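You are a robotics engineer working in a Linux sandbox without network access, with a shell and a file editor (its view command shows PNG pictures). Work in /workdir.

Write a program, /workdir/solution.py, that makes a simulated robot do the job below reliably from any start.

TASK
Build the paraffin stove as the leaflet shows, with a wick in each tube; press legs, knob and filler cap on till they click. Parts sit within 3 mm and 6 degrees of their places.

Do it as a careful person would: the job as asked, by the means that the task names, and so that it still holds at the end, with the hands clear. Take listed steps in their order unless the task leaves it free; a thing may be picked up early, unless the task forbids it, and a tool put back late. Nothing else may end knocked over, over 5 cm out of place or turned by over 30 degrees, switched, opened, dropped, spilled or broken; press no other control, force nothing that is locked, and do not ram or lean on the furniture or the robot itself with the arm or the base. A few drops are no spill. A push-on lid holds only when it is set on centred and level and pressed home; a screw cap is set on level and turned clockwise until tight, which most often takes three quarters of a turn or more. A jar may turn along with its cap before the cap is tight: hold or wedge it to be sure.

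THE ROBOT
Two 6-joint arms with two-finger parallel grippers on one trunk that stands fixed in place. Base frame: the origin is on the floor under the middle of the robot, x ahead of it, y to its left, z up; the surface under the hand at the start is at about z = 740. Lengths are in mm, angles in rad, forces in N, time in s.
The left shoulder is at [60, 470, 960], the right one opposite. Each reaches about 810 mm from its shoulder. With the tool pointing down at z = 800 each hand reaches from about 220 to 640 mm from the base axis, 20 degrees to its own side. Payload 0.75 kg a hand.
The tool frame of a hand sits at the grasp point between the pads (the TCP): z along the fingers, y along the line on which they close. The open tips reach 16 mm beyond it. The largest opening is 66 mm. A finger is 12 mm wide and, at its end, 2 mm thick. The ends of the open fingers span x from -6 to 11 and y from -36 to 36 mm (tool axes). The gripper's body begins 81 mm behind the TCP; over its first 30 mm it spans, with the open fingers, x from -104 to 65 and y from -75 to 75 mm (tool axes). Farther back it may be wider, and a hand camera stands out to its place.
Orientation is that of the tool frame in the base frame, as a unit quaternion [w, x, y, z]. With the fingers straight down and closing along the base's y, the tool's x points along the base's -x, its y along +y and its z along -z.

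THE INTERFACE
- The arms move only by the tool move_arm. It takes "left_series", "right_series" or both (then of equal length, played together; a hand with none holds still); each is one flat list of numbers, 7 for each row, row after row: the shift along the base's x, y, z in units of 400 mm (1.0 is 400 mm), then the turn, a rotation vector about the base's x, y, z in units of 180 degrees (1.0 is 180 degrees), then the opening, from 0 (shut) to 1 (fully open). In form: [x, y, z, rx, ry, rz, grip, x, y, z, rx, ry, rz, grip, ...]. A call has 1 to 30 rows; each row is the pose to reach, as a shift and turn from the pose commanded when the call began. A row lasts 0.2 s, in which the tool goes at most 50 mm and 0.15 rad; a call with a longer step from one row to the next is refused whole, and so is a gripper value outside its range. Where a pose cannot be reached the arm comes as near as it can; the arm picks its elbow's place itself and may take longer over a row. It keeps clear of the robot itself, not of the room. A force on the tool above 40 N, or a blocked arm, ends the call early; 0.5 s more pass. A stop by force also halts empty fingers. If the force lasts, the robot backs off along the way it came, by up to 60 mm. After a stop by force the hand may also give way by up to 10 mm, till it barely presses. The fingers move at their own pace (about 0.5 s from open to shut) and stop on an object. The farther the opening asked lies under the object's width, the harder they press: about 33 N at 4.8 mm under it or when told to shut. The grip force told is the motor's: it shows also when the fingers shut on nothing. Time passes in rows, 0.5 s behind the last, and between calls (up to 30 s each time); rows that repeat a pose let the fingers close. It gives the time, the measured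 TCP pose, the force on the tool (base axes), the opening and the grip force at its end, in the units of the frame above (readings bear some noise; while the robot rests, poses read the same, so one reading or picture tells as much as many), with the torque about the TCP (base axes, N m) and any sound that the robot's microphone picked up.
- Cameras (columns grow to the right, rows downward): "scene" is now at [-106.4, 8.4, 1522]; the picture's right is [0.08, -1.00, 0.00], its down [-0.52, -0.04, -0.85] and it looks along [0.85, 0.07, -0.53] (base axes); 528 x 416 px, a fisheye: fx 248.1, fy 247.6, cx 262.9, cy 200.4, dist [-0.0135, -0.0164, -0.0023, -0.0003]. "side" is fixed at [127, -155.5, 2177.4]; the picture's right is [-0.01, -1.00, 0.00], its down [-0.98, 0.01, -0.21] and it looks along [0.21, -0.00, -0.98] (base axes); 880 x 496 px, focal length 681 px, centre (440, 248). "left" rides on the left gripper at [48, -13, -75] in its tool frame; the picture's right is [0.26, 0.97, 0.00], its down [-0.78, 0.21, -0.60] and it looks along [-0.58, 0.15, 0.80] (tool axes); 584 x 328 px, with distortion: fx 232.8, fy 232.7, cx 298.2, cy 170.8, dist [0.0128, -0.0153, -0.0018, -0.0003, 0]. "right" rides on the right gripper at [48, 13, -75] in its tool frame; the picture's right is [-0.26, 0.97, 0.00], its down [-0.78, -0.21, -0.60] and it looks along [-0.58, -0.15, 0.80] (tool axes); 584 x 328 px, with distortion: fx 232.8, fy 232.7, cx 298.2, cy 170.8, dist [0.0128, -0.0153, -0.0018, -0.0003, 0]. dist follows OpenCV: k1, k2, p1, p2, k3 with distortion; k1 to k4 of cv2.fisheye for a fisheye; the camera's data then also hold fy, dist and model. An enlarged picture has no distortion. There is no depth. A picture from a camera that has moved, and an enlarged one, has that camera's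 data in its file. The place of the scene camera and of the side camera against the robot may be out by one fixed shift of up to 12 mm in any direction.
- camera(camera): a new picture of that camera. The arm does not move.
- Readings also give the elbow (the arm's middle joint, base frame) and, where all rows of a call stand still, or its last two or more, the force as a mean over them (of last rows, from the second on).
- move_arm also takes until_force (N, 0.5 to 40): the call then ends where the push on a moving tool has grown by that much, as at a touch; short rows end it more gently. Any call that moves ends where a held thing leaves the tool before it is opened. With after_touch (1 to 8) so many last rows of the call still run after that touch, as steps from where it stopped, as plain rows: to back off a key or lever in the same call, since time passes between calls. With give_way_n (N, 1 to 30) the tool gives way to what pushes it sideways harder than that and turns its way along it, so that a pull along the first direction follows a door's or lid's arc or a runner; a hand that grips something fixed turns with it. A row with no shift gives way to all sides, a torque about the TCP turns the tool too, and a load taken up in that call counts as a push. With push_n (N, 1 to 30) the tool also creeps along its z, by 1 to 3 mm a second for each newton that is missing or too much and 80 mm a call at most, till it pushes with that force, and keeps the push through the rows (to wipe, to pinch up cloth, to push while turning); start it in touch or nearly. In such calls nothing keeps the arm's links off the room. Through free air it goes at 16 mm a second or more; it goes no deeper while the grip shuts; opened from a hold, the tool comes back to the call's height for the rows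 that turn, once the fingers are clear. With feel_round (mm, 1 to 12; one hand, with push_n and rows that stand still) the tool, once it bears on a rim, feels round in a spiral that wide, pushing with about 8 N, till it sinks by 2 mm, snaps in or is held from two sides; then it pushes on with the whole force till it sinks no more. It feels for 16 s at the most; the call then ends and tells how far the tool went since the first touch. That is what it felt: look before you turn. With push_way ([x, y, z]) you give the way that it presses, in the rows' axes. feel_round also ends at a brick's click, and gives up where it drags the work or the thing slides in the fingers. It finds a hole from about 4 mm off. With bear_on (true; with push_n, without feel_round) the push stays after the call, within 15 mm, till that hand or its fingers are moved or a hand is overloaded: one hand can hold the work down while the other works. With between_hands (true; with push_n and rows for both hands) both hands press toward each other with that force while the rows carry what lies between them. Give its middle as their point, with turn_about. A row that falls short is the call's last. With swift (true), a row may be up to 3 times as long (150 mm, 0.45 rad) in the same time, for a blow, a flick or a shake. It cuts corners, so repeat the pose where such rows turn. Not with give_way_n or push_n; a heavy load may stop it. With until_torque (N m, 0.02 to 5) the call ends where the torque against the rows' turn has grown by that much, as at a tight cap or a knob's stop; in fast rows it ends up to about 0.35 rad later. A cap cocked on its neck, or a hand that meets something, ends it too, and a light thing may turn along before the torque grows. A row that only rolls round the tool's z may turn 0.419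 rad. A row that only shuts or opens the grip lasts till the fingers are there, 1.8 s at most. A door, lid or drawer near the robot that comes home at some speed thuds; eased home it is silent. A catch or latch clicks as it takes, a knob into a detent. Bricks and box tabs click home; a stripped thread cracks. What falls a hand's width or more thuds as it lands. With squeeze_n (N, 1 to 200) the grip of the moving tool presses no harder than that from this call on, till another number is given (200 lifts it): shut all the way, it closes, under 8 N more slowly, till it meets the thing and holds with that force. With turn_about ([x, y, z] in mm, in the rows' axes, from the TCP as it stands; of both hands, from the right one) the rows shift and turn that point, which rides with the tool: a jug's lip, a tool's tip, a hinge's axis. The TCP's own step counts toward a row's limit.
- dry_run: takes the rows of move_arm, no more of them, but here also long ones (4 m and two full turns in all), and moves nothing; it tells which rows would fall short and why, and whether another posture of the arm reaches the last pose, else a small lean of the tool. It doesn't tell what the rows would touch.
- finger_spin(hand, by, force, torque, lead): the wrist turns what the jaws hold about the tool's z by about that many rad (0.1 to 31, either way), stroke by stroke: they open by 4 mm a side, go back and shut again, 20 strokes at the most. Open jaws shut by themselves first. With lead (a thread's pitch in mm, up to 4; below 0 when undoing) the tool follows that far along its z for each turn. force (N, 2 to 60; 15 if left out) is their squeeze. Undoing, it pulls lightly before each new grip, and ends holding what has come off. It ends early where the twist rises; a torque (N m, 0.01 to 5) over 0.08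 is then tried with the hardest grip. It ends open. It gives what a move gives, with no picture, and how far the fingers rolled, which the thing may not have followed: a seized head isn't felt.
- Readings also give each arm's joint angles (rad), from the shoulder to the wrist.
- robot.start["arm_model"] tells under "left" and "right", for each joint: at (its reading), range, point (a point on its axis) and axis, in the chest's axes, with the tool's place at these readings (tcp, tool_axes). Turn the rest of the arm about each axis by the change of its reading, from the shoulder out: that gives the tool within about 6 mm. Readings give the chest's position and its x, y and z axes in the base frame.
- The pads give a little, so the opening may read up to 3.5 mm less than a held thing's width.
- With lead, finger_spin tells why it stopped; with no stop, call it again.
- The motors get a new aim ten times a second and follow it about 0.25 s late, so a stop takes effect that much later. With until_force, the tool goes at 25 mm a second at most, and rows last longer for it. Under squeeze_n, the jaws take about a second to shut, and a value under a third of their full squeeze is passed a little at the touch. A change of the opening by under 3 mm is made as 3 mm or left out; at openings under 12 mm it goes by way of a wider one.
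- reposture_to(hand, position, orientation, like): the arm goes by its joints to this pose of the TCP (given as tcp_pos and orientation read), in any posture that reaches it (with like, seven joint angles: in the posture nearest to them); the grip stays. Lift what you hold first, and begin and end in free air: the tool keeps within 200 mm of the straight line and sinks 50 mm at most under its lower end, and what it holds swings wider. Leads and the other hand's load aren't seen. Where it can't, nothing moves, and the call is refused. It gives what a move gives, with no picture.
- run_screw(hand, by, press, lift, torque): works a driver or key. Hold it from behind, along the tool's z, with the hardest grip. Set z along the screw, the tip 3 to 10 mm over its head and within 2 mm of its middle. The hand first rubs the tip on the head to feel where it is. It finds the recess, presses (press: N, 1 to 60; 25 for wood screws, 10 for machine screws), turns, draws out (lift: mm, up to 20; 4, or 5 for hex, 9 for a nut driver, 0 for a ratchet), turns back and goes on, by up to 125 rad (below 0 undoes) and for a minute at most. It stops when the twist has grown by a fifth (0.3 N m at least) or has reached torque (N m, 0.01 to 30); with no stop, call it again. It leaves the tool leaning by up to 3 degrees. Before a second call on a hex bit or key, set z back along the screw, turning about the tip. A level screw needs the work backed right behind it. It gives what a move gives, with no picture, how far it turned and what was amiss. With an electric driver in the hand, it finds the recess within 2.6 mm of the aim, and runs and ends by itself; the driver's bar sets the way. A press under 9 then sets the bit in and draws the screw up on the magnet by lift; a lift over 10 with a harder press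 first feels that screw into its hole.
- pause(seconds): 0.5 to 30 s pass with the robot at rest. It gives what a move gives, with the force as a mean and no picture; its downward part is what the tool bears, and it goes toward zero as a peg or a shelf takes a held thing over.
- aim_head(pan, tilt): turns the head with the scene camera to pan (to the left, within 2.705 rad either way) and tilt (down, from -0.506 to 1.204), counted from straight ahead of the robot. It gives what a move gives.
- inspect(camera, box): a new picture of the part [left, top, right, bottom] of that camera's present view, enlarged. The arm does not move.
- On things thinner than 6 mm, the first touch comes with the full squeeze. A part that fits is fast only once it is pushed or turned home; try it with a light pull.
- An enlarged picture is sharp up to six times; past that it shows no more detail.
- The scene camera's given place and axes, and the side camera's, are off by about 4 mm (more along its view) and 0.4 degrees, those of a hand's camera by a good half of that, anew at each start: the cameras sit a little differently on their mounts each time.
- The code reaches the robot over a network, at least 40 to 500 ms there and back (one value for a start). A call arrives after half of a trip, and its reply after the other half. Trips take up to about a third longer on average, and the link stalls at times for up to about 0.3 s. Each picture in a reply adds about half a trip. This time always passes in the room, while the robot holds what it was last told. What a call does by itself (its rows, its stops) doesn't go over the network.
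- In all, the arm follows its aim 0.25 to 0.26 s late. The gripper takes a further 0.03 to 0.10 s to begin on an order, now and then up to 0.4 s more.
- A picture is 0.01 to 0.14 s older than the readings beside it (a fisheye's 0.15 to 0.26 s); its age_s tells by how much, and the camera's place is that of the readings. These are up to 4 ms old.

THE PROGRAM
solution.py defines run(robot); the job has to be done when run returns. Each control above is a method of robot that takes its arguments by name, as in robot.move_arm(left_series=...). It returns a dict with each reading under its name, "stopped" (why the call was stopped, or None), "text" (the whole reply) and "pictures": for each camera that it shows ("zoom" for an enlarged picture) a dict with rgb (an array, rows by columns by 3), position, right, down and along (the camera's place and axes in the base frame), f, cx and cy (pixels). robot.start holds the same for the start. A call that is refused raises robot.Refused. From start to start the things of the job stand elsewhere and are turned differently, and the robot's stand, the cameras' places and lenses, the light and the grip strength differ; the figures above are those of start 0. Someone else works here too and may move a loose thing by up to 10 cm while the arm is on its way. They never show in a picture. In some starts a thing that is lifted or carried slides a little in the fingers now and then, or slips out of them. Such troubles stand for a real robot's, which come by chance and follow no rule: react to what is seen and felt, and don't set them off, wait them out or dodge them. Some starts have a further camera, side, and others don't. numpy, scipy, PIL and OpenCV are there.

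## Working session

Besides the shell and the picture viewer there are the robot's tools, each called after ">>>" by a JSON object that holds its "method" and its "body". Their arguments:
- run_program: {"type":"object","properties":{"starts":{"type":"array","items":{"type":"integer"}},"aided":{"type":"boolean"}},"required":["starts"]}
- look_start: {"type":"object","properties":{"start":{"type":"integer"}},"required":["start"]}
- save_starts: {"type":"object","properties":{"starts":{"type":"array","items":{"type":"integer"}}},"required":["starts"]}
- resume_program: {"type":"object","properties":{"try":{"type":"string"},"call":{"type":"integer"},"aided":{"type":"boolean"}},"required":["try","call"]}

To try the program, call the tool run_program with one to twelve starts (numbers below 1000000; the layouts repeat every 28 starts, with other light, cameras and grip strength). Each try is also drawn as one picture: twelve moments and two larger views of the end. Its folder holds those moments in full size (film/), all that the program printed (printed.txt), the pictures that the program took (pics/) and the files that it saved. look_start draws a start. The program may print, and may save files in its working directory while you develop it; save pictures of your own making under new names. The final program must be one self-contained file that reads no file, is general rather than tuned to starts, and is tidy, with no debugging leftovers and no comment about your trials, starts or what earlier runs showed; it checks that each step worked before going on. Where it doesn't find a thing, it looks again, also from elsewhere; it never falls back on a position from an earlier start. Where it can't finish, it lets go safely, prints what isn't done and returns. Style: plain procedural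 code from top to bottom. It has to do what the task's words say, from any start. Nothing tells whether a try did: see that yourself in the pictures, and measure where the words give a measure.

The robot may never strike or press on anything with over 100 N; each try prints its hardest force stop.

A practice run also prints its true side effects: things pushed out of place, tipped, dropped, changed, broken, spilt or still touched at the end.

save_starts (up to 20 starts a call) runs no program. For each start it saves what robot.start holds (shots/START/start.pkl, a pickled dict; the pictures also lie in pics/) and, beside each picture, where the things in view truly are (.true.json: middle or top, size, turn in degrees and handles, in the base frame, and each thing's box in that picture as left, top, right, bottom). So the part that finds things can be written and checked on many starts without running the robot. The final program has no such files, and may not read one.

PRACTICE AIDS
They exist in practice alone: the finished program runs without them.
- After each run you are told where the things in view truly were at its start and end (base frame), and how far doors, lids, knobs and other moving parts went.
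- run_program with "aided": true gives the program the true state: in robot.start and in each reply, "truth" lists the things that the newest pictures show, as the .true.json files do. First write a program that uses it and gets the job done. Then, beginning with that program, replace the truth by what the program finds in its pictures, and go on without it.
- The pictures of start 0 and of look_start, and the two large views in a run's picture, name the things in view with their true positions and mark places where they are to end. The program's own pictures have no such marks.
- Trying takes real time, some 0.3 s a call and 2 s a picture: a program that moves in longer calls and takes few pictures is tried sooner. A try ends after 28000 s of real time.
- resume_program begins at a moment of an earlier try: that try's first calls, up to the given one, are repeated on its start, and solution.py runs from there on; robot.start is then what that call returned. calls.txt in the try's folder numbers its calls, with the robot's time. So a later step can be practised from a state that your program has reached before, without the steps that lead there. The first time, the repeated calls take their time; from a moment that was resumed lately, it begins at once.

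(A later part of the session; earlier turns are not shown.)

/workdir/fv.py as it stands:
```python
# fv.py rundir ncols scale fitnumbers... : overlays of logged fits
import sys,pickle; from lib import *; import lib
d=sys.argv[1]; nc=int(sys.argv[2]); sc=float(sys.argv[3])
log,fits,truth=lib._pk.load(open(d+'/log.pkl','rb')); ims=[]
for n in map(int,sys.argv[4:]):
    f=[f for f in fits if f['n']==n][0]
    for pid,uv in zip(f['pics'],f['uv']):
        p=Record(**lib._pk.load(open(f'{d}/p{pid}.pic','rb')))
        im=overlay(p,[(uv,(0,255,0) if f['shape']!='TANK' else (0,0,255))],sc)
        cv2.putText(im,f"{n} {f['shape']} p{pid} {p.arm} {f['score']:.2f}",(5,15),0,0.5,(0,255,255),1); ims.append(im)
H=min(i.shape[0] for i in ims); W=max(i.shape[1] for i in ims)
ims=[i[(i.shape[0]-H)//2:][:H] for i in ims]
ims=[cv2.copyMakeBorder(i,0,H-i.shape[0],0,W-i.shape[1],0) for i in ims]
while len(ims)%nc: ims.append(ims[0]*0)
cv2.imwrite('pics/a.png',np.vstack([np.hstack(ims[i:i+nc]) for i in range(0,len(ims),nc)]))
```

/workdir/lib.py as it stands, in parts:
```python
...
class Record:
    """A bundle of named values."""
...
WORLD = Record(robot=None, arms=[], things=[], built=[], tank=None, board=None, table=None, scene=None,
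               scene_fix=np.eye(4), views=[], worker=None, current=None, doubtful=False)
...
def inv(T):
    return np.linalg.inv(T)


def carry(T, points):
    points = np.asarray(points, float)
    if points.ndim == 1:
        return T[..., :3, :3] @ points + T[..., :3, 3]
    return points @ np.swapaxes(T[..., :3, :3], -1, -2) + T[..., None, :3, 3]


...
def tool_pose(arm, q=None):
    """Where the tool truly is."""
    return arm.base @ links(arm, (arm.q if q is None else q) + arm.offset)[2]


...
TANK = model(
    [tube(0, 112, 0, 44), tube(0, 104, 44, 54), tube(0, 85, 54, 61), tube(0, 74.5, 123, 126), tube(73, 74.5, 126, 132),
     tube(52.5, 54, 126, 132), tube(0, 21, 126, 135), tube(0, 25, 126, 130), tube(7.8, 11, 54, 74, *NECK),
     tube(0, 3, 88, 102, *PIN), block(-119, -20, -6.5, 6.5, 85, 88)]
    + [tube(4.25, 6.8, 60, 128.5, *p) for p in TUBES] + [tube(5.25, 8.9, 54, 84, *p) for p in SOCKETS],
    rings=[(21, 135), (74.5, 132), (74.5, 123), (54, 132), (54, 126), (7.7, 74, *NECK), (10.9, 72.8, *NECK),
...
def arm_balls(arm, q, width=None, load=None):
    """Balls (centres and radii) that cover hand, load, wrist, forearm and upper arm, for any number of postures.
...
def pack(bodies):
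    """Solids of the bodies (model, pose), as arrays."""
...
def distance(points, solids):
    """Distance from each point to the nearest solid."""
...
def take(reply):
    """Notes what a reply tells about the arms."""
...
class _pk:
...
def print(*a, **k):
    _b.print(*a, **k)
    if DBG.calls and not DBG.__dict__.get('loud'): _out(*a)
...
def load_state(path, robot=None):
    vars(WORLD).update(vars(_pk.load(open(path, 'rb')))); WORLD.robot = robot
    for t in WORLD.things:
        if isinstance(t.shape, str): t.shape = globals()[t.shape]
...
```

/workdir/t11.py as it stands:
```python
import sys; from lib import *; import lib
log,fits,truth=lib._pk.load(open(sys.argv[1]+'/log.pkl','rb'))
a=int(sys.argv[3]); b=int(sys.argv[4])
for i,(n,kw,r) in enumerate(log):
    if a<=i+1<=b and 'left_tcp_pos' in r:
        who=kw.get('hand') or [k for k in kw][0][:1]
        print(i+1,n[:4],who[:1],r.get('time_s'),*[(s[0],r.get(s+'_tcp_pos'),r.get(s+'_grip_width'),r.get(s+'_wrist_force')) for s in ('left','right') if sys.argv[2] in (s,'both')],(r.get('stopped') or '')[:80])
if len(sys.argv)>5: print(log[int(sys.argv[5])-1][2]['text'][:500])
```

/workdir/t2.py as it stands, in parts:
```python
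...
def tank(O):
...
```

```bash
cd /workdir && cat src/g_plan.py src/b_shapes.py
```

```text
# ---------------------------------------------------------------- planning grips

def grips_on(shape, spots, tilts):
    """Grips (tool pose, thickness, merit) at the spots (azimuth, radius, height, thickness, demerit), with the tool
    leaning by the tilts, of which the first is best. What may lie flat has further grips with the very fingertips,
    the knob also by its ends, and the pot stand by its faces."""
    options = [(spot, (0, tilt, roll), 0) for spot in spots for tilt in tilts for roll in (0, 180)]
    if shape in SLENDER + (KNOB,):
        depth = min(shape.radius - 1.2, 4)
        options += [(spots[0], (0, tilt, roll), 6 - (depth - 5.5 * abs(np.cos(tilt * DEG))) / np.sin(tilt * DEG))
                    for tilt in (45, 55, 65, 77, 90, 105, 120) for roll in (0, 180)]
    if shape is KNOB:
        options += [((0, 0, 12, 24, 1), (0, tilt, roll), 0) for tilt in (80, 90, 100) for roll in (90, 270)]
    if shape is STAND:
        options += [((a, 84, 2, 4, -4.5), (way, 90, roll), 0)
                    for a in range(0, 120, 8) for way in (-115, -90, -65) for roll in (90, 270)]
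    return [(spin(2, a * DEG) @ shift(0, r, h) @ heading(*np.radians(angles)) @ shift(-PAD - back * UP), thickness,
             -abs(abs(angles[1]) - tilts[0]) / 20 - demerit - min(3 * back, 4))
            for (a, r, h, thickness, demerit), angles, back in options]


def craft(shape, spots, tilts, lift, start, hovers, entry, weight, short=0., aside=0., press=False, symmetry=24):
    """How a part is handled. It is lifted by lift and brought to start mm over its seat, from aside where the burner
    is in the way. It is watched at the hovers, engages at entry and is let go at short. The small parts can also be
    gripped with the fingers barely open."""
    solids, options = pack([(shape, np.eye(4))]), []
    for grip, thickness, merit in grips_on(shape, spots, tilts):
        opened = FINGERS + np.outer(np.sign(FINGERS[:, 1]), [0, min(thickness + 13, 66) / 2, 0, 0])
        balls = np.vstack([opened, GRIPPER])
        if (distance(carry(grip, balls[:, :3]), solids) - balls[:, 3]).min() > 2:
            options += [(grip, thickness, merit - (13 - play) / 3, min(thickness + play, 66))
                        for play in ((13, 6) if shape in SMALL else (13,))]
    grips, widths, merit, openings = map(np.array, zip(*options))
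    shape.craft = Record(grips=grips, widths=widths, merit=merit, openings=openings, lift=lift, start=start,
                         hovers=hovers, entry=entry, weight=weight, short=short, aside=aside, press=press,
                         turns=spin(2, np.arange(symmetry) * 2 * np.pi / symmetry))


LEANS = (0, 15, -15, 28, -28, 40, -40, 50, -50, 60, -60)
craft(KNOB, [(0, 0, 14, 19, 0)], (45, 0, 15, 30, 55, 65, 75, 85, 95, 110, 135), 50, 45, [24], 14, 0.1, press=True)
craft(CAP, [(0, 0, 11, 29, 0), (0, 0, 14, 29, 3)], (20, 0, 10, 30, 40, 50, 60, 70, 135), 50, 23, [21], 11.5, 0.3,
      aside=35, press=True)
craft(WICK, [(0, 0, 73, 8, 0)], (60, 20, 30, 40, 50, 70, 80), 60, 101, [76], 66, 0.05, short=10, symmetry=60)
craft(INNER, [(0, 0, 66, 56, 0)], (50, 20, 30, 40, 60, 70, 80), 50, 53, [28], 9, 0.6)
craft(OUTER, [(0, 48.6, 79, 2, 0), (0, 48.6, 83, 2, 2)], LEANS, 50, 102, [100, 20], 6, 1.1)
craft(SHIELD, [(0, 69.2, 81, 2, 0), (0, 69.2, 85, 2, 2)], LEANS, 50, 107, [105, 20], 6, 1.6)
craft(SPREADER, [(0, 0, 21, 14, 0)], (30, 0, 15, 40, 50, 60, 70), 50, 43, [18], 8, 0.8)
craft(LEG, [(0, 0, 161, 10, 0), (0, 0, 167, 10, 4), (0, 0, 175, 7.5, 9)], (60, 30, 40, 50, 70, 80, 90), 70, 54, [32], 22, 1.,
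      press=True, symmetry=48)
craft(STAND, [(a, 78, h, 44, demerit) for a in range(0, 120, 8) for h, demerit in ((-3.5, -2), (-1, 0), (3, 14))], LEANS,
      50, 42, [20], 11, 4., symmetry=3)


def ways_round(thing):
    """The turns of a part about itself for which its grips serve as well, and the skew of each in degrees: a small
    part that lies flat may be met askew, since the jaws turn it."""
    shape, pose, turns = thing.shape, pose_of(thing), thing.shape.craft.turns
    if thing.arm or abs(pose[2, 2]) > 0.7 or shape is STAND:
        return turns, np.zeros(len(turns))
    turns = spin(2, np.arctan2(-pose[2, 1], -pose[2, 0])) @ turns
    if shape is WICK:
        turns = np.vstack([turns, turns @ flip(shape)])
    if shape not in SMALL:
        return turns, np.zeros(len(turns))
    turns = np.vstack([turns[:1] @ spin(2, np.radians([-8, 8])), turns[:5], turns[-4:]])
    skews = np.array([0, -14, 14, -28, 28])
    yaws = np.array([inv(pose) @ twist(np.r_[0, 0, 0, UP * skew * DEG], carry(pose, shape.middle)) @ pose for skew in skews])
    return (yaws[:, None] @ turns).reshape(-1, 4, 4), np.repeat(np.abs(skews), len(turns))


def pick_stroke(grasp, shape):
    """Tool poses from the first look to the lifted part; a small part is lifted partly back the way the hand came."""
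    way = unit(UP - 2 * (shape in SMALL) * grasp[..., :3, 2] * [1, 1, 0] / 3)
    return np.stack([grasp @ shift(0, 0, -70), grasp @ shift(0, 0, -25), grasp, shift(20 * way) @ grasp,
                     shift(shape.craft.lift * way) @ grasp], -3)


def place_stroke(seat, grips, craft):
    """Tool poses from above the seat to where the empty hand is clear again."""
    seated = seat @ craft.turns @ grips[:, None]
    start = craft.start * UP + craft.aside * unit((seat - WORLD.tank.pose)[:3, 3] * [1, 1, 0])
    low = shift(craft.short * UP) @ seated
    return np.stack([shift(start) @ seated, shift(min(craft.hovers[0], craft.short + 50) * UP) @ seated,
                     low, low @ shift(0, 0, -20), low @ shift(0, 0, -55)], -3)


def rate(arm, strokes, solids, openings, needs, ease=0.04, alone=True):
    """Joint angles for the strokes (by grip and turn), with either bend of the wrist, and how roomy and easy each
    is. Needs is the room wanted at each pose of a stroke; 0 lets the fingertips come close to the board."""
    q = np.stack([solve(arm, strokes, bend) for bend in (1, -1)], -3)
    merit = np.full(q.shape[:-2], -np.inf)
    able = reachable(q, ease).all(-1) & (np.abs(np.diff(q, axis=-2)).max((-1, -2)) < 0.9)
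    good, openings = q[able], np.broadcast_to(np.expand_dims(openings, -1), able.shape)[able]
    if len(good):
        spare = np.full(len(good), 8.)
        for i in 2, 0, 4, 1, 3:
            left = spare > -1.5
            if left.any():
                least = clearance(arm, good[left, i], solids, width=openings[left], alone=alone)
                spare[left] = np.minimum(spare[left], least - needs[i] if needs[i] else 2.5 * least)
        strain = (np.maximum(stretch(good) - 555, 0) / 8 + 10 * np.maximum(0.55 - np.abs(good[..., 4]), 0)
                  + 2 * np.maximum(np.abs(good[..., 3]) - 1.3, 0)).max(-1)
        roominess = np.interp(spare, [-1.5, 0, 1, 3, 8], [-12, -7, -4.5, -2.2, 0.3])
        merit[able] = np.where(spare > -1.5, roominess - strain, -np.inf)
    return q.reshape(len(strokes), -1, 5, 6), merit.reshape(len(strokes), -1)


def rate_places(arm, thing, seat, grips, widths):
    craft, held = thing.shape.craft, thing.arm is arm
    needs = np.array([12, 4, 3, 3, 12]) - 1.5 * held
    needs[2] *= seat[2, 3] > WORLD.board.pose[2, 3] + 35
    openings = np.minimum(widths + 10, 63)[:, None]
    return rate(arm, place_stroke(seat, grips, craft), room(thing), openings, needs, -0.02 if held else 0.04)


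def plan_place(thing, seat):
    """The best postures for bringing a held part to the seat, or None."""
    places, merit = rate_places(thing.arm, thing, seat, inv(thing.hold)[None], np.array([thing.arm.width + 1]))
    merit = merit[0] - 0.8 * norm(places[0, :, 0, 3:] - thing.arm.q[3:])
    return Record(merit=merit.max(), postures=places[0, merit.argmax()]) if merit.max() > -np.inf else None


def rate_picks(thing):
    """For each free hand, the grips in which it can pick the part up, with the best few postures for each."""
    craft, (turns, skews), options = thing.shape.craft, ways_round(thing), []
    strokes = pick_stroke(pose_of(thing) @ turns @ craft.grips[:, None], thing.shape)
    openings = craft.openings[:, None] + 0.28 * skews
    for arm in [a for a in WORLD.arms if a is not thing.arm]:
        picks, merit = rate(arm, strokes, room(thing, margin=2), openings, (10, 3, 0, 2, 8), alone=not thing.arm)
        merit = merit + craft.merit[:, None] - np.repeat(skews, 2) / 7
        usable = np.nonzero(merit.max(1) > -np.inf)[0]
        if len(usable):
            best = usable[:, None], np.argsort(-merit[usable], 1)[:, :16]
            pads, lenses = (carry(strokes[best[0], best[1] // 2, i], p) for i, p in ((2, PAD), (1, arm.mount[:3, 3])))
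            view = distance(np.linspace(0.88 * pads + 0.12 * lenses, lenses, 14), screens(thing)).min(0)
            options.append(Record(arm=arm, usable=usable, picks=picks[best], skews=skews[best[1] // 2],
                                  merit=merit[best] - np.interp(view, [3, 12], [7, 0])))
    return options


def plan_transfer(thing, seat, options=None):
    """The best hand, grip and postures for picking the part up on its way to the seat, or None."""
    craft, best = thing.shape.craft, None
    for option in rate_picks(thing) if options is None else options:
        places, place_merit = rate_places(option.arm, thing, seat, craft.grips[option.usable], craft.widths[option.usable])
        swirl = norm(option.picks[:, :, None, 4, 3:] - places[:, None, :, 0, 3:])
        merit = option.merit[:, :, None] + place_merit[:, None] - 0.8 * swirl + (option.arm is WORLD.worker)
        merit += RNG.normal(0, min(0.7 * thing.failures, 2), option.merit.shape)[..., None]
        g, i, _ = np.unravel_index(merit.argmax(), merit.shape)
        if merit.max() > (best.merit if best else -np.inf):
            k = option.usable[g]
            best = Record(merit=merit.max(), thing=thing, arm=option.arm, grip=craft.grips[k], width=craft.widths[k],
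                          pick=option.picks[g, i], skew=option.skews[g, i],
                          opening=craft.openings[k] + 0.28 * option.skews[g, i])
    return best


def free_places(thing):
    """Poses in which the part could rest on the board, clear of everything else; for the pot stand, its battens."""
    shape, others = thing.shape, room(thing, WORLD.board, WORLD.table)
    if shape is STAND:
        yield from (t.pose @ spin(2, a * DEG) for t in WORLD.things if t.shape is BATTENS for a in range(0, 120, 10))
    ways = stances(shape)
    ways = ways[2:] if shape in SLENDER else [ways[0]] * len(ways) + ways[2:] * (shape in SMALL)
    for _ in range(600):
        place = shift(RNG.uniform(-190, 120), RNG.uniform(-360, 360), 0) @ ways[RNG.integers(len(ways))]
        beads = carry(place, shape.beads)
        on_board = (beads[:, :2] > [-200, -370]).all() and (beads[:, :2] < [130, 370]).all()
        if on_board and distance(carry(WORLD.board.pose, beads), others).min() > 18:
            yield WORLD.board.pose @ place


def onward_merit(thing, place, seat):
    """How well the part could be taken from that place to its seat."""
    pose, arm = thing.pose, thing.arm
    thing.pose, thing.arm = place, None
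    plan = plan_transfer(thing, seat)
    thing.pose, thing.arm = pose, arm
    return plan.merit if plan else -45 + 5 * place[2, 2]


def plan_stopover(thing, seat):
    """The best of some places on the board where the part can be set down for a better grip, or None."""
    plans, best, options = [], None, None if thing.arm else rate_picks(thing)
    for place in free_places(thing):
        plan = plan_place(thing, place) if thing.arm else plan_transfer(thing, place, options)
        if plan:
            plan.place = place
            plans.append(plan)
        if len(plans) == 24:
            break
    for plan in sorted(plans, key=lambda p: -p.merit)[:12]:
        if best is None or plan.merit - 5 > best.total:
            plan.total = plan.merit + (0 if seat is None else onward_merit(thing, plan.place, seat))
            best = plan if best is None or plan.total > best.total else best
    return best


def place_in_air():
    return shift(RNG.uniform([280, -120, 1020], [420, 120, 1090])) @ spin(2, RNG.uniform(0, 2 * np.pi))


def plan_offer(thing):
    """The best way to pick the part up for handing it over, or None."""
    options = rate_picks(thing)
    plans = [plan_transfer(thing, place_in_air(), options) for _ in range(10)]
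    return max(filter(None, plans), key=lambda p: p.merit, default=None)


def plan_meeting(thing, seat):
    """The posture in which the held part is best offered to the other hand."""
    giver, now, options = thing.arm, thing.arm.q, []
    for _ in range(12):
        there = plan_place(thing, place_in_air())
        if there:
            giver.q = there.postures[2]
            onward = plan_transfer(thing, seat)
            giver.q = now
            options += [(there.merit + onward.merit, there.postures[2])] if onward else []
    if not options:
        raise Trouble(f'the {thing.name} cannot be handed over')
    return max(options, key=lambda option: option[0])[1]


# ---------------------------------------------------------------- shapes

def tube(inner, outer, low, high, x=0., y=0.):
    return shift(x, y, (low + high) / 2), (outer, outer, (high - low) / 2), inner


def block(x0, x1, y0, y1, low, high, turn=0.):
    centre = shift((x0 + x1) / 2, (y0 + y1) / 2, (low + high) / 2)
    return spin(2, turn) @ centre, ((x1 - x0) / 2, (y1 - y0) / 2, (high - low) / 2), -1.


def frame_lines(x0, x1, y0, y1, z):
    corners = [(x0, y0, z), (x1, y0, z), (x1, y1, z), (x0, y1, z)]
    return [(corners[i - 1], corners[i]) for i in range(4)]


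def model(solids, rings=(), sides=(), lines=(), wires=(), colour=None):
    """Solids block the way and the view. Rings (radius, z, x, y), the outlines of upright round walls
    (radius, low, high, x, y), lines and rolled rims (radius, z) are what shows as edges. Beads stand for the
    part while it is carried."""
    beads = []
    for T, half, inner in solids:
        for z in np.linspace(-half[2], half[2], int(half[2] / 11) + 2):
            if inner < 0:
                beads.append(carry(T, [[x, y, z] for x in (-half[0], 0, half[0]) for y in (-half[1], half[1])]))
                continue
            for r in [half[0]] + ([inner] if half[0] - 20 > inner > 20 else []):
                beads.append(carry(T, polar(r, np.linspace(0, 2 * np.pi, int(r / 3.3) + 4, endpoint=False), z)))
    beads = np.vstack(beads)
    return Record(solids=solids, rings=[(*r, 0, 0)[:4] for r in rings], sides=[(*s, 0, 0)[:5] for s in sides],
                  lines=np.array(lines, float).reshape(-1, 2, 3), wires=[(*w, 0, 0)[:4] for w in wires], colour=colour,
                  beads=beads, middle=(beads.min(0) + beads.max(0)) / 2, height=beads[:, 2].max(), radius=norm(beads[:, :2]).max())


TUBES = polar(38.5, (22.5 + 45 * np.arange(8)) * DEG)[:, :2]
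SOCKETS = polar(88., np.array([0, 120, 240]) * DEG)[:, :2]
NECK, PIN = np.array([46., -79.7]), np.array([-108., 0.])
FINS = np.array([60, 180, 300]) * DEG

TANK = model(
    [tube(0, 112, 0, 44), tube(0, 104, 44, 54), tube(0, 85, 54, 61), tube(0, 74.5, 123, 126), tube(73, 74.5, 126, 132),
     tube(52.5, 54, 126, 132), tube(0, 21, 126, 135), tube(0, 25, 126, 130), tube(7.8, 11, 54, 74, *NECK),
     tube(0, 3, 88, 102, *PIN), block(-119, -20, -6.5, 6.5, 85, 88)]
    + [tube(4.25, 6.8, 60, 128.5, *p) for p in TUBES] + [tube(5.25, 8.9, 54, 84, *p) for p in SOCKETS],
    rings=[(21, 135), (74.5, 132), (74.5, 123), (54, 132), (54, 126), (7.7, 74, *NECK), (10.9, 72.8, *NECK),
           (2, 102, *PIN), (3, 88, *PIN)]
    + [(r, z, *p) for p in TUBES for r, z in ((4.25, 126.8), (6.8, 128.5))]
    + [(r, z, *p) for p in SOCKETS for r, z in ((5.25, 82.7), (8.9, 84))],
    sides=[(112, 10, 30), (11, 62, 72, *NECK), (3, 89, 100, *PIN)] + [(8.9, 66, 82, *p) for p in SOCKETS],
    lines=frame_lines(-119, -20, -6.5, 6.5, 87.8))
WICK = model([tube(0, 4, 0, 83)], rings=[(3, 83), (3, 0)], sides=[(3.95, 1, 82)], colour='white')
LEG = model([tube(0, 5, 0, 166), tube(0, 3, 166, 177)], rings=[(2, 177), (5, 166), (4, 0)],
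            sides=[(5, 1, 166), (3, 167, 176)])
KNOB = model([tube(0, 9.5, 0, 21), tube(0, 6.3, 21, 24)], rings=[(9.5, 0), (9.5, 21), (6.3, 24), (4, 0)],
             sides=[(9.5, 0, 21)], colour='red')
CAP = model([tube(0, 14.5, 0, 14.8), tube(0, 13.6, 14.8, 16)], rings=[(14.5, 0), (12, 0), (14.5, 14.8), (13.6, 16)],
            sides=[(14.6, 0, 14.8)], colour='yellow')
INNER, OUTER, SHIELD = (model([tube(r - 0.6, r + 0.2, 0, h - 1)], sides=[(r, 4, h - 4)], wires=[(r, 1.2), (r, h - 1.2)])
                        for r, h in ((27.6, 85), (48.5, 90), (69.1, 92)))
SPREADER = model([tube(0, 25, 0, 8), tube(0, 29.5, 8, 10.4), tube(0, 7, 10.4, 26.4), tube(0, 5.5, 26.4, 28)],
                 rings=[(25, 1.2), (29.5, 8), (29.5, 10.4), (7, 10.4), (7, 26.4), (5.5, 28)], sides=[(7, 11, 26)])
STAND = model([tube(56, 100, 0, 4)] + [block(46.5, 97.5, -3, 3, 4, 23.5, a) for a in FINS],
              rings=[(100, 4), (56, 4), (100, 0), (56, 0)] + [(3.6, 4, *p) for p in SOCKETS],
              lines=[carry(spin(2, a), [[x, y, z], [97.5, y, z]])
                     for a in FINS for y in (-3, 3) for x, z in ((56, 4), (46.5, 23.5))]
              + [carry(spin(2, a), [[x, y, 4], [x, y, 23.5]]) for a in FINS for y in (-3, 3) for x in (46.5, 97.5)])
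LEG_ENDS = model(LEG.solids, rings=LEG.rings, sides=[(5, 1, 14), (5, 152, 166), (3, 167, 176)])
SLENDER, SMALL = (WICK, LEG), (KNOB, CAP)
WICK_HOLES = [(x, y) for y in (-54, -18, 18, 54) for x in (-22.5, 22.5)]
LEG_HOLES = [(0, y) for y in (-40, 0, 40)]
WICK_RACK = model([block(-35, 35, -68, 68, 0, 30)], rings=[(3, 83, *p) for p in WICK_HOLES],
                  sides=[(4, 31, 82, *p) for p in WICK_HOLES], lines=frame_lines(-35, 35, -68, 68, 30))
LEG_RACK = model([block(-14, 14, -56, 56, 0, 40)], rings=[(2.5, 177, *p) for p in LEG_HOLES],
                 sides=[(5, 41, 166, *p) for p in LEG_HOLES], lines=frame_lines(-14, 14, -56, 56, 40))
BATTENS = model([block(-85, 85, y - 5, y + 5, -12, 0) for y in (-40, 40)])
BOARD = model([block(-205, 135, -375, 379, -12, 0)], lines=frame_lines(-205, 135, -375, 379, 0))
TABLE = model([block(-240, 600, -800, 800, -60, -12), block(165, 400, -130, 600, -12, 330)])
CART = model([block(-400, 186, -610, 610, 0, 845)] + [tube(0, 120, 845, 870, 60, y) for y in (-470, 470)])

GRIPPER = np.array([(x, y, -87, 14) for x in (-6, 6) for y in np.linspace(-62, 62, 7)]
                   + [(x, y, z, 5.5) for x in (-14, 14) for y in (-72, -58, 58, 72) for z in (-77, -97)]
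                   + [(x, side * y, -90, 10) for x, y in ((-19, 60), (-25, 42), (-28, 20)) for side in (1, -1)]
                   + [(x, y, z, 17) for x, z in ((-90, -110), (-72, -118)) for y in (-10, 10)]
                   + [(-45, 0, -121, 18), (-7, 0, -118, 28), (0, 0, -155, 36), (0, 0, -192, 37)], float)


def finger_edges(z):
    """Back edge, front edge, inner face and outer face of a shut finger at z in the tool frame."""
    return (np.interp(z, [-75, -66, 16], [-26, -31, -1]), np.interp(z, [-75, -62, -50, -39, 16], [18, 30, 32, 22, 10]),
            0.102 * (16 - z), np.minimum(2 + 0.38 * (16 - z), 27))


def finger_balls():
    balls = []
    for z in (15, 11, 5, -3, -13, -26, -40, -54, -69):
        back, front, inner, outer = finger_edges(z)
        r = (outer - inner) / 2
        balls += [(x, side * (inner + r), z, r) for x in np.linspace(back + .7 * r, front - .7 * r, 3) for side in (1, -1)]
    return np.array(balls)


FINGERS = finger_balls()


def arm_balls(arm, q, width=None, load=None):
    """Balls (centres and radii) that cover hand, load, wrist, forearm and upper arm, for any number of postures.
    The last three cover the shoulder."""
    upper, fore, tool = (arm.base @ T for T in links(arm, q + arm.offset))
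    lens = arm.mount[:3, 3]
    groups = [(tool, np.vstack([FINGERS, GRIPPER, [*(lens + [4, 0, -7]), 14], [*(lens + [-17, 0, -11]), 8]])),
              (fore @ spin(2, (q + arm.offset)[..., 3]), np.array([(0, y, 234, 33) for y in (-19, 19)])),
              (fore, np.array([(0, 0, z, 44 if z == 0 else 34) for z in np.linspace(0, 280, 8)])),
              (upper, np.array([(0, 0, z, 44) for z in np.linspace(300, 0, 7)] + [(0, 0, -50, 70)]))]
    if load is not None:
        groups.insert(1, (tool, np.c_[load, np.zeros(len(load))]))
    centres = np.concatenate([carry(T, balls[:, :3]) for T, balls in groups], -2)
    half_open = np.asarray(arm.width if width is None else width)[..., None, None] / 2
    centres[..., :len(FINGERS), :] += half_open * np.sign(FINGERS[:, 1:2]) * tool[..., None, :3, 1]
    return centres, np.concatenate([balls[:, 3] for _, balls in groups])


def pack(bodies):
    """Solids of the bodies (model, pose), as arrays."""
    solids = [(T @ S, half, inner) for shape, T in bodies for S, half, inner in shape.solids]
    into = inv(np.array([s[0] for s in solids]))
    return Record(turn=into[:, :3, :3].transpose(2, 1, 0).reshape(3, -1).astype(np.float32),
                  move=into[:, :3, 3].T.astype(np.float32), half=np.array([s[1] for s in solids], np.float32).T,
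                  inner=np.array([s[2] for s in solids], np.float32))


def pose_of(thing):
    return tool_pose(thing.arm) @ thing.hold if thing.arm else thing.pose


def room(*without, margin=0.):
    """All that is known to stand about, but for the things named; it may be made wider by a margin."""
    bodies = [(t.shape, pose_of(t)) for t in WORLD.things if t.pose is not None and t not in without]
    solids = pack(bodies + [(CART, np.eye(4))])
    solids.half[:2] += margin
    return solids


def screens(*without, margin=0.):
    """What may stand in the way of a view."""
    return room(WORLD.board, WORLD.table, *without, margin=margin)


def local(points, solids):
    return (points.astype(np.float32) @ solids.turn).reshape(points.shape[:-1] + solids.move.shape) + solids.move


def distance(points, solids):
    """Distance from each point to the nearest solid."""
    flat, out = points.reshape(-1, 3), []
    for i in range(0, len(flat), 2000):
        p = local(flat[i:i + 2000], solids)
        r, d = np.sqrt(p[:, 0] ** 2 + p[:, 1] ** 2), np.abs(p) - solids.half
        wall = np.maximum(np.where(solids.inner > 0, solids.inner - r, -99), r - solids.half[0])
        d[:, 0] = np.where(solids.inner < 0, d[:, 0], wall)
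        d[:, 1, solids.inner >= 0] = -99
        out.append((np.sqrt((np.maximum(d, 0) ** 2).sum(1)) + np.minimum(d.max(1), 0)).min(1))
    return np.concatenate(out).reshape(points.shape[:-1])


def blocked(points, eye, solids, skin=0.6):
    """Which points lie behind a solid, seen from the eye."""
    o = local(points, solids)
    d = local(eye, solids) - o + 1e-6
    half = solids.half - np.array([[skin / 2], [skin / 2], [skin / 3]])
    a, b = (-half - o) / d, (half - o) / d
    near = np.maximum(np.minimum(a, b).max(1), skin / norm(points - eye)[:, None])
    far = np.minimum(np.maximum(a, b).min(1), 1)
    closest = np.clip(-(o[:, :2] * d[:, :2]).sum(1) / (d[:, :2] ** 2).sum(1), near, far)
    r_min, r_near, r_far = (np.hypot(o[:, 0] + t * d[:, 0], o[:, 1] + t * d[:, 1]) for t in (closest, near, far))
    in_wall = (r_min < half[0]) & (np.maximum(r_near, r_far) > solids.inner + skin / 2)
    return ((near < far) & ((solids.inner < 0) | in_wall)).any(1)


def shaded(points, eye, centres, radii):
    """Which points lie behind one of the balls, seen from the eye."""
    keep = norm(centres - eye) > radii + 4
    c, reach = centres[keep] - eye, norm(points - eye)[:, None]
    along = unit(points - eye) @ c.T
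    t = np.clip(along, 0, reach)
    return ((c * c).sum(1) - 2 * t * along + t * t < (radii[keep] + 1.5) ** 2).any(1)
```

```bash
cd /workdir && python3 fv.py runs/030_start38 3 0.8 81 84 87 && cp pics/a.png pics/b.png && python3 t11.py runs/030_start38 right 121 152; python3 t11.py runs/030_start38 right 262 273;  python3 fv.py runs/030_start54 2 0.8 258 255 267
```

```text
122 move r 200.2 ('r', [536.9, -149.4, 844.5], 28.2, [1.9, 1.0, -1.9]) 
123 move r 202.3 ('r', [537.4, -149.4, 831.8], 28.2, [-5.7, -1.7, -1.9]) 
124 move r 203.6 ('r', [537.9, -148.7, 829.3], 28.2, [0.8, 0.0, 3.0]) 
125 move r 205.2 ('r', [537.1, -149.0, 829.7], 28.2, [-6.0, -2.6, 14.3]) 
126 move r 206.7 ('r', [536.9, -149.5, 829.4], 28.2, [-9.9, -2.7, 18.1]) 
127 move r 208.2 ('r', [536.8, -150.3, 827.0], 27.9, [-4.9, -1.2, 22.4]) 
128 move r 209.8 ('r', [536.8, -150.4, 827.0], 27.9, [-5.6, -1.8, 26.6]) 
129 move r 211.3 ('r', [536.9, -150.4, 827.0], 27.9, [-10.2, -3.0, 29.3]) 
130 move r 212.8 ('r', [536.8, -150.4, 827.1], 27.9, [-11.3, -3.5, 32.4]) 
131 move r 214.3 ('r', [537.1, -150.1, 826.5], 27.9, [-0.5, 0.5, -1.9]) 
132 move r 215.9 ('r', [538.4, -149.8, 847.5], 27.9, [4.6, 2.5, -0.2]) 
135 repo l 219.2 ('r', [538.5, -150.0, 847.8], 27.9, [-0.1, 0.9, -2.0]) 
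136 move l 220.3 ('r', [538.6, -150.0, 848.0], 27.9, [0.0, 0.2, -1.8]) 
138 move r 222.3 ('r', [535.8, -150.6, 840.1], 27.9, [-9.8, -4.7, -2.6]) 
139 move r 223.6 ('r', [537.8, -150.1, 841.8], 27.9, [-10.4, -4.8, -1.9]) 
140 move r 225.7 ('r', [538.4, -149.4, 835.3], 27.9, [4.3, 0.8, 6.3]) 
141 move r 227.4 ('r', [538.6, -149.3, 835.2], 27.9, [-8.7, -5.3, 4.1]) 
142 move r 229.2 ('r', [537.8, -149.4, 832.7], 27.9, [5.6, 2.9, 0.5]) 
143 move r 230.7 ('r', [538.1, -149.3, 826.3], 27.9, [-3.8, -2.0, 2.1]) 
144 move r 232.2 ('r', [537.8, -149.6, 826.4], 27.9, [6.1, 1.4, 16.6]) 
145 move r 233.8 ('r', [537.9, -149.6, 826.5], 27.9, [-2.2, -1.8, 20.6]) 
146 move r 235.3 ('r', [537.8, -149.6, 826.6], 27.9, [-1.5, 0.2, 24.6]) 
147 move r 236.8 ('r', [537.8, -149.7, 826.6], 27.9, [6.4, 3.0, 30.4]) 
148 move r 238.3 ('r', [537.8, -149.8, 826.6], 27.9, [0.0, 0.0, 32.5]) 
149 move r 239.9 ('r', [537.8, -149.8, 826.7], 27.9, [0.0, 1.0, 36.0]) 
150 move r 241.4 ('r', [537.9, -149.5, 826.0], 27.9, [10.3, 3.2, -0.1]) 
151 move r 243.1 ('r', [537.4, -151.0, 845.8], 27.9, [4.1, 1.2, -2.0]) 
264 move r 402.6 ('r', [541.1, -153.9, 846.7], 27.9, [8.3, 4.1, -0.1]) 
265 move r 404.8 ('r', [541.9, -153.3, 839.5], 27.9, [16.7, 7.6, 7.4]) 
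266 move r 406.5 ('r', [542.6, -152.8, 839.6], 27.9, [7.0, 3.1, 6.1]) 
267 move r 408.2 ('r', [540.8, -153.6, 838.2], 27.9, [-12.5, -7.2, -1.9]) 
268 move r 409.8 ('r', [542.1, -152.9, 834.0], 27.9, [-18.4, -9.2, -0.7]) 
269 move r 411.3 ('r', [541.4, -154.4, 830.1], 27.6, [-10.2, -5.4, 12.6]) 
270 move r 412.8 ('r', [541.5, -154.2, 828.6], 27.6, [-15.2, -7.5, 16.2]) 
271 move r 414.1 ('r', [541.4, -154.1, 828.1], 27.6, [10.5, 5.2, 0.1]) 
272 move r 415.9 ('r', [541.7, -154.1, 828.1], 38.8, [10.7, 5.9, 0.0]) 
273 move r 418.2 ('r', [546.6, -170.9, 880.8], 38.8, [-1.7, -1.8, -1.2]) 
```

View /workdir/pics/b.png

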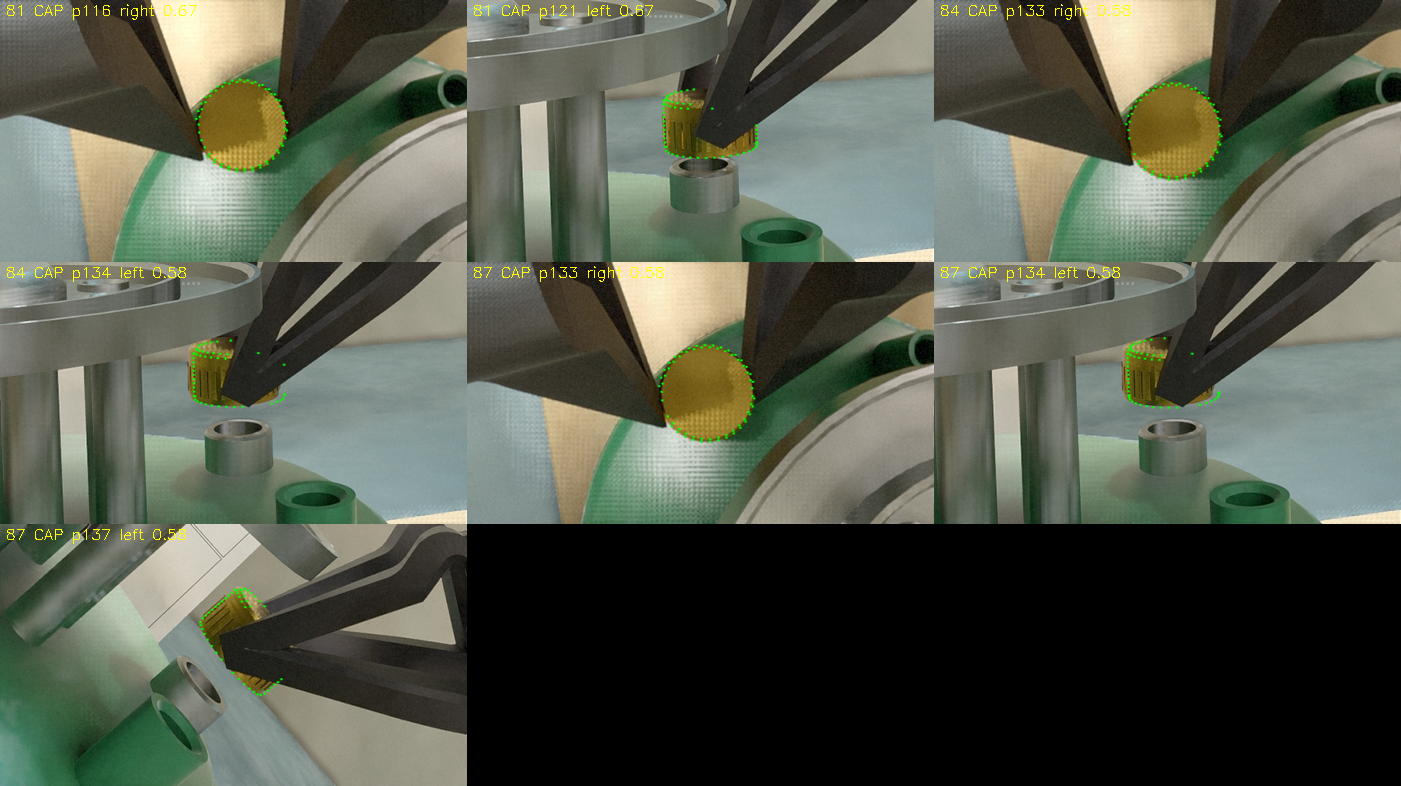

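View /workdir/pics/a.png

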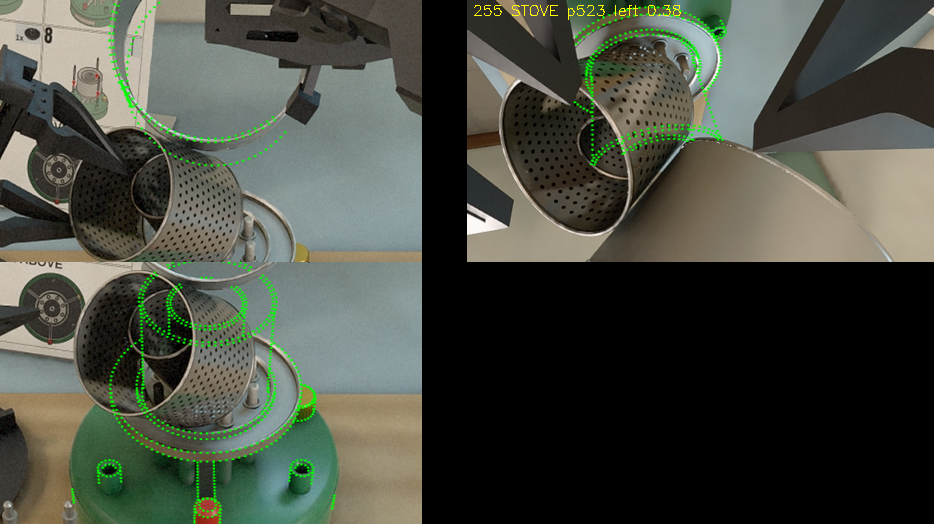

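```bash
cd /workdir && cat > t40.py <<'EOF'
import sys,glob; from lib import *; import lib
d=sys.argv[1]; side=sys.argv[2]; st=sys.argv[3]
log,fits,truth=lib._pk.load(open(d+'/log.pkl','rb'))
load_state(glob.glob(d+f'/{st}_*.state')[0])
arm=[a for a in WORLD.arms if a.side==side][0]
for c in map(int,sys.argv[4:]):
    take(log[c-1][2]); C,R=arm_balls(arm,arm.q); T=inv(WORLD.tank.pose)
    out=[]
    for k,s in enumerate(TANK.solids):
        dd=distance(C,pack([(Record(solids=[s]),WORLD.tank.pose)]))-R; i=dd.argmin()
        if dd[i]<7: out.append((k,round(float(dd[i]),1),int(i),carry(T,C[i]).round(1).tolist()))
    print(c,(T@tool_pose(arm))[:3,3],(T@tool_pose(arm))[:3,1],out)
EOF
python3 t40.py runs/030_start38 right s0 126 130 149 170 189 214 270; python3 t40.py runs/030_start40 right s0 124 126 147 175 274; python3 t11.py runs/030_start40 right 119 128;  python3 t11.py runs/030_start40 right 269 275; python3 t11.py runs/030_start54 right 510 519; python3 t11.py runs/030_start51 left 434 442; cat t38.py
```

```text
126 [ 46.57 -86.89  81.89] [1.   0.01 0.03] [(2, 6.1, 1, [31.5, -80.1, 68.2]), (8, 2.3, 1, [31.5, -80.1, 68.2])]
130 [ 46.53 -87.69  79.52] [1.   0.01 0.02] [(2, 4.1, 1, [31.6, -80.9, 65.9]), (8, 2.3, 1, [31.6, -80.9, 65.9])]
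149 [ 47.45 -86.99  79.12] [1.   0.   0.01] [(2, 3.7, 1, [32.4, -80.2, 65.6]), (8, 1.5, 1, [32.4, -80.2, 65.6])]
170 [ 48.86 -87.74  78.09] [0.97 0.24 0.01] [(2, 5.2, 1, [32.4, -83.8, 65.1]), (8, 2.1, 1, [32.4, -83.8, 65.1])]
189 [ 48.89 -87.82  78.18] [0.98 0.22 0.01] [(2, 5.1, 1, [32.5, -83.5, 65.2]), (8, 1.9, 1, [32.5, -83.5, 65.2])]
214 [ 48.62 -87.85  78.06] [0.97 0.23 0.01] [(2, 5.2, 1, [32.2, -83.9, 65.0]), (8, 2.3, 1, [32.2, -83.9, 65.0])]
270 [ 49.13 -87.69  79.49] [ 0.97  0.25 -0.01] [(2, 5.9, 3, [32.2, -83.0, 66.7]), (8, 2.0, 3, [32.2, -83.0, 66.7])]
124 [ 48.05 -88.07  78.73] [ 0.96  0.26 -0.01] [(2, 5.3, 5, [29.8, -79.0, 67.4]), (8, 2.7, 2, [60.2, -75.6, 65.7])]
126 [ 48.07 -87.58  78.67] [ 0.96  0.26 -0.01] [(2, 5.0, 3, [31.1, -83.1, 65.9]), (8, 2.9, 2, [60.3, -75.1, 65.7])]
147 [ 48.52 -87.3   78.44] [0.97 0.26 0.01] [(2, 4.5, 3, [31.7, -82.7, 65.4]), (4, 6.5, 47, [16.4, -88.7, 137.1]), (8, 2.5, 3, [31.7, -82.7, 65.4])]
175 [ 48.35 -87.3   78.45] [0.97 0.24 0.  ] [(2, 4.4, 3, [31.6, -82.5, 65.4]), (4, 6.2, 47, [16.4, -88.3, 137.2]), (8, 2.5, 3, [31.6, -82.5, 65.4])]
274 [ 45.96 -90.72  80.32] [ 1.   -0.    0.01] [(2, 6.5, 1, [31.1, -81.5, 68.3]), (8, 2.8, 1, [31.1, -81.5, 68.3])]
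119 move r 215.6 ('r', [538.1, -150.6, 834.3], 28.2, [-11.0, -5.7, -2.9]) 
120 move r 217.1 ('r', [538.9, -150.1, 831.9], 28.2, [-11.3, -5.9, -0.9]) 
121 move r 218.8 ('r', [538.7, -150.6, 831.6], 28.2, [-9.4, -4.7, 12.1]) 
122 move r 220.5 ('r', [538.2, -151.3, 828.7], 27.8, [-5.6, -1.9, 16.7]) 
123 move r 222.2 ('r', [538.3, -151.4, 828.5], 27.8, [13.1, 6.4, 25.2]) 
124 move r 223.9 ('r', [538.4, -151.4, 828.6], 27.8, [-5.6, -1.7, 25.7]) 
125 move r 225.6 ('r', [538.4, -151.5, 828.6], 27.8, [-2.2, 0.1, 29.6]) 
126 move r 227.0 ('r', [538.5, -150.8, 828.5], 27.8, [12.7, 7.4, 3.1]) stopped in row 3 (right hand): the force on the tool passed its limit at 40 N (t
127 repo r 228.1 ('r', [538.5, -150.6, 829.3], 27.8, [3.3, 1.2, -0.2]) 
128 move r 229.4 ('r', [538.9, -150.4, 829.1], 27.8, [12.8, 6.0, 0.2]) 
269 move r 457.9 ('r', [534.1, -150.7, 834.3], 27.8, [6.8, 3.5, -2.9]) 
270 move r 459.4 ('r', [534.5, -150.2, 833.5], 27.8, [4.7, 1.1, 0.6]) 
271 move r 461.0 ('r', [534.3, -150.6, 833.3], 27.8, [5.7, 2.0, 14.5]) 
272 move r 462.7 ('r', [534.0, -150.9, 832.0], 27.5, [-8.0, -2.4, 18.8]) 
273 move r 464.4 ('r', [533.9, -151.1, 831.6], 27.5, [-1.0, 1.3, 21.1]) 
274 move r 466.1 ('r', [534.2, -151.5, 829.5], 27.5, [1.8, 3.1, 24.6]) 
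275 move r 467.6 ('r', [534.2, -151.1, 829.0], 27.5, [-0.8, 1.2, -3.8]) 
510 move r 717.9 ('r', [599.0, -338.4, 840.5], 14.0, [-6.0, -3.1, 0.3]) 
511 move r 719.5 ('r', [599.1, -338.1, 840.7], 2.5, [-1.7, -1.2, 0.4]) 
512 move r 721.5 ('r', [599.6, -337.7, 889.8], 2.5, [2.2, 2.3, -3.4]) 
514 repo r 723.1 ('r', [536.5, -101.0, 1077.7], 1.8, [2.4, -2.0, -5.3]) 
515 move r 724.4 ('r', [533.9, -102.1, 1077.8], 1.8, [-1.3, -5.8, -1.3]) 
516 move r 725.6 ('r', [532.6, -98.7, 1075.1], 1.8, [1.6, -2.2, -1.0]) 
517 move r 726.8 ('r', [531.5, -97.7, 1073.1], 1.8, [-4.5, -5.4, -2.5]) 
518 move r 727.9 ('r', [531.2, -96.0, 1072.1], 1.8, [4.4, 4.0, 2.2]) 
434 move l 656.1 ('l', [396.3, -142.3, 825.4], 65.9, [-0.2, -0.1, -1.7]) 
435 move l 657.7 ('l', [396.1, -142.7, 825.8], 56.6, [2.3, -7.4, 0.3]) 
436 move l 659.7 ('l', [395.8, -144.9, 880.1], 56.6, [-2.4, 5.1, 0.1]) 
438 repo l 661.9 ('l', [345.8, -197.7, 912.4], 56.6, [-4.5, 23.7, 1.8]) 
439 repo l 663.1 ('l', [330.5, -188.5, 901.4], 56.6, [-2.2, 13.6, -0.2]) stopped (left hand): the force on the tool passed its limit at 50 N (the reading
440 repo l 663.9 ('l', [330.7, -188.9, 903.5], 56.6, [-2.1, 12.8, -2.5]) 
441 move l 669.3 ('l', [306.4, -172.0, 1028.8], 56.6, [4.5, -20.3, -0.7]) 
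442 repo l 670.3 ('l', [290.0, -148.1, 1103.7], 56.6, [3.7, -19.0, 1.4]) 
# t38.py rundir state pic... : robot balls over pictures
import sys,glob; from lib import *
d=sys.argv[1]; load_state(glob.glob(f'{d}/{sys.argv[2]}_*.state')[0]); ims=[]
for pid in sys.argv[3:]:
    p=load_pic(f'{d}/p{pid}.pic'); cam=p.camera
    im=(255*(p.rgb[:,:,::-1]/255.)**0.6).astype(np.uint8).copy()
    c,r=robot_balls(p.stance); loc=carry(inv(cam),c); ok=loc[:,2]>60
    for u,rad,z in zip(pixels(p,c[ok],cam),r[ok],norm(loc[ok])):
        if np.abs(u).max()<3000 and rad>4: cv2.circle(im,tuple(u.round().astype(int)),int(rad*p.f[0]/z),(0,255,0),1,cv2.LINE_AA)
    ims.append(im)
H=max(i.shape[0] for i in ims); ims=[cv2.copyMakeBorder(i,0,H-i.shape[0],0,0,0) for i in ims]
cv2.imwrite('pics/a.png',np.hstack(ims))
```

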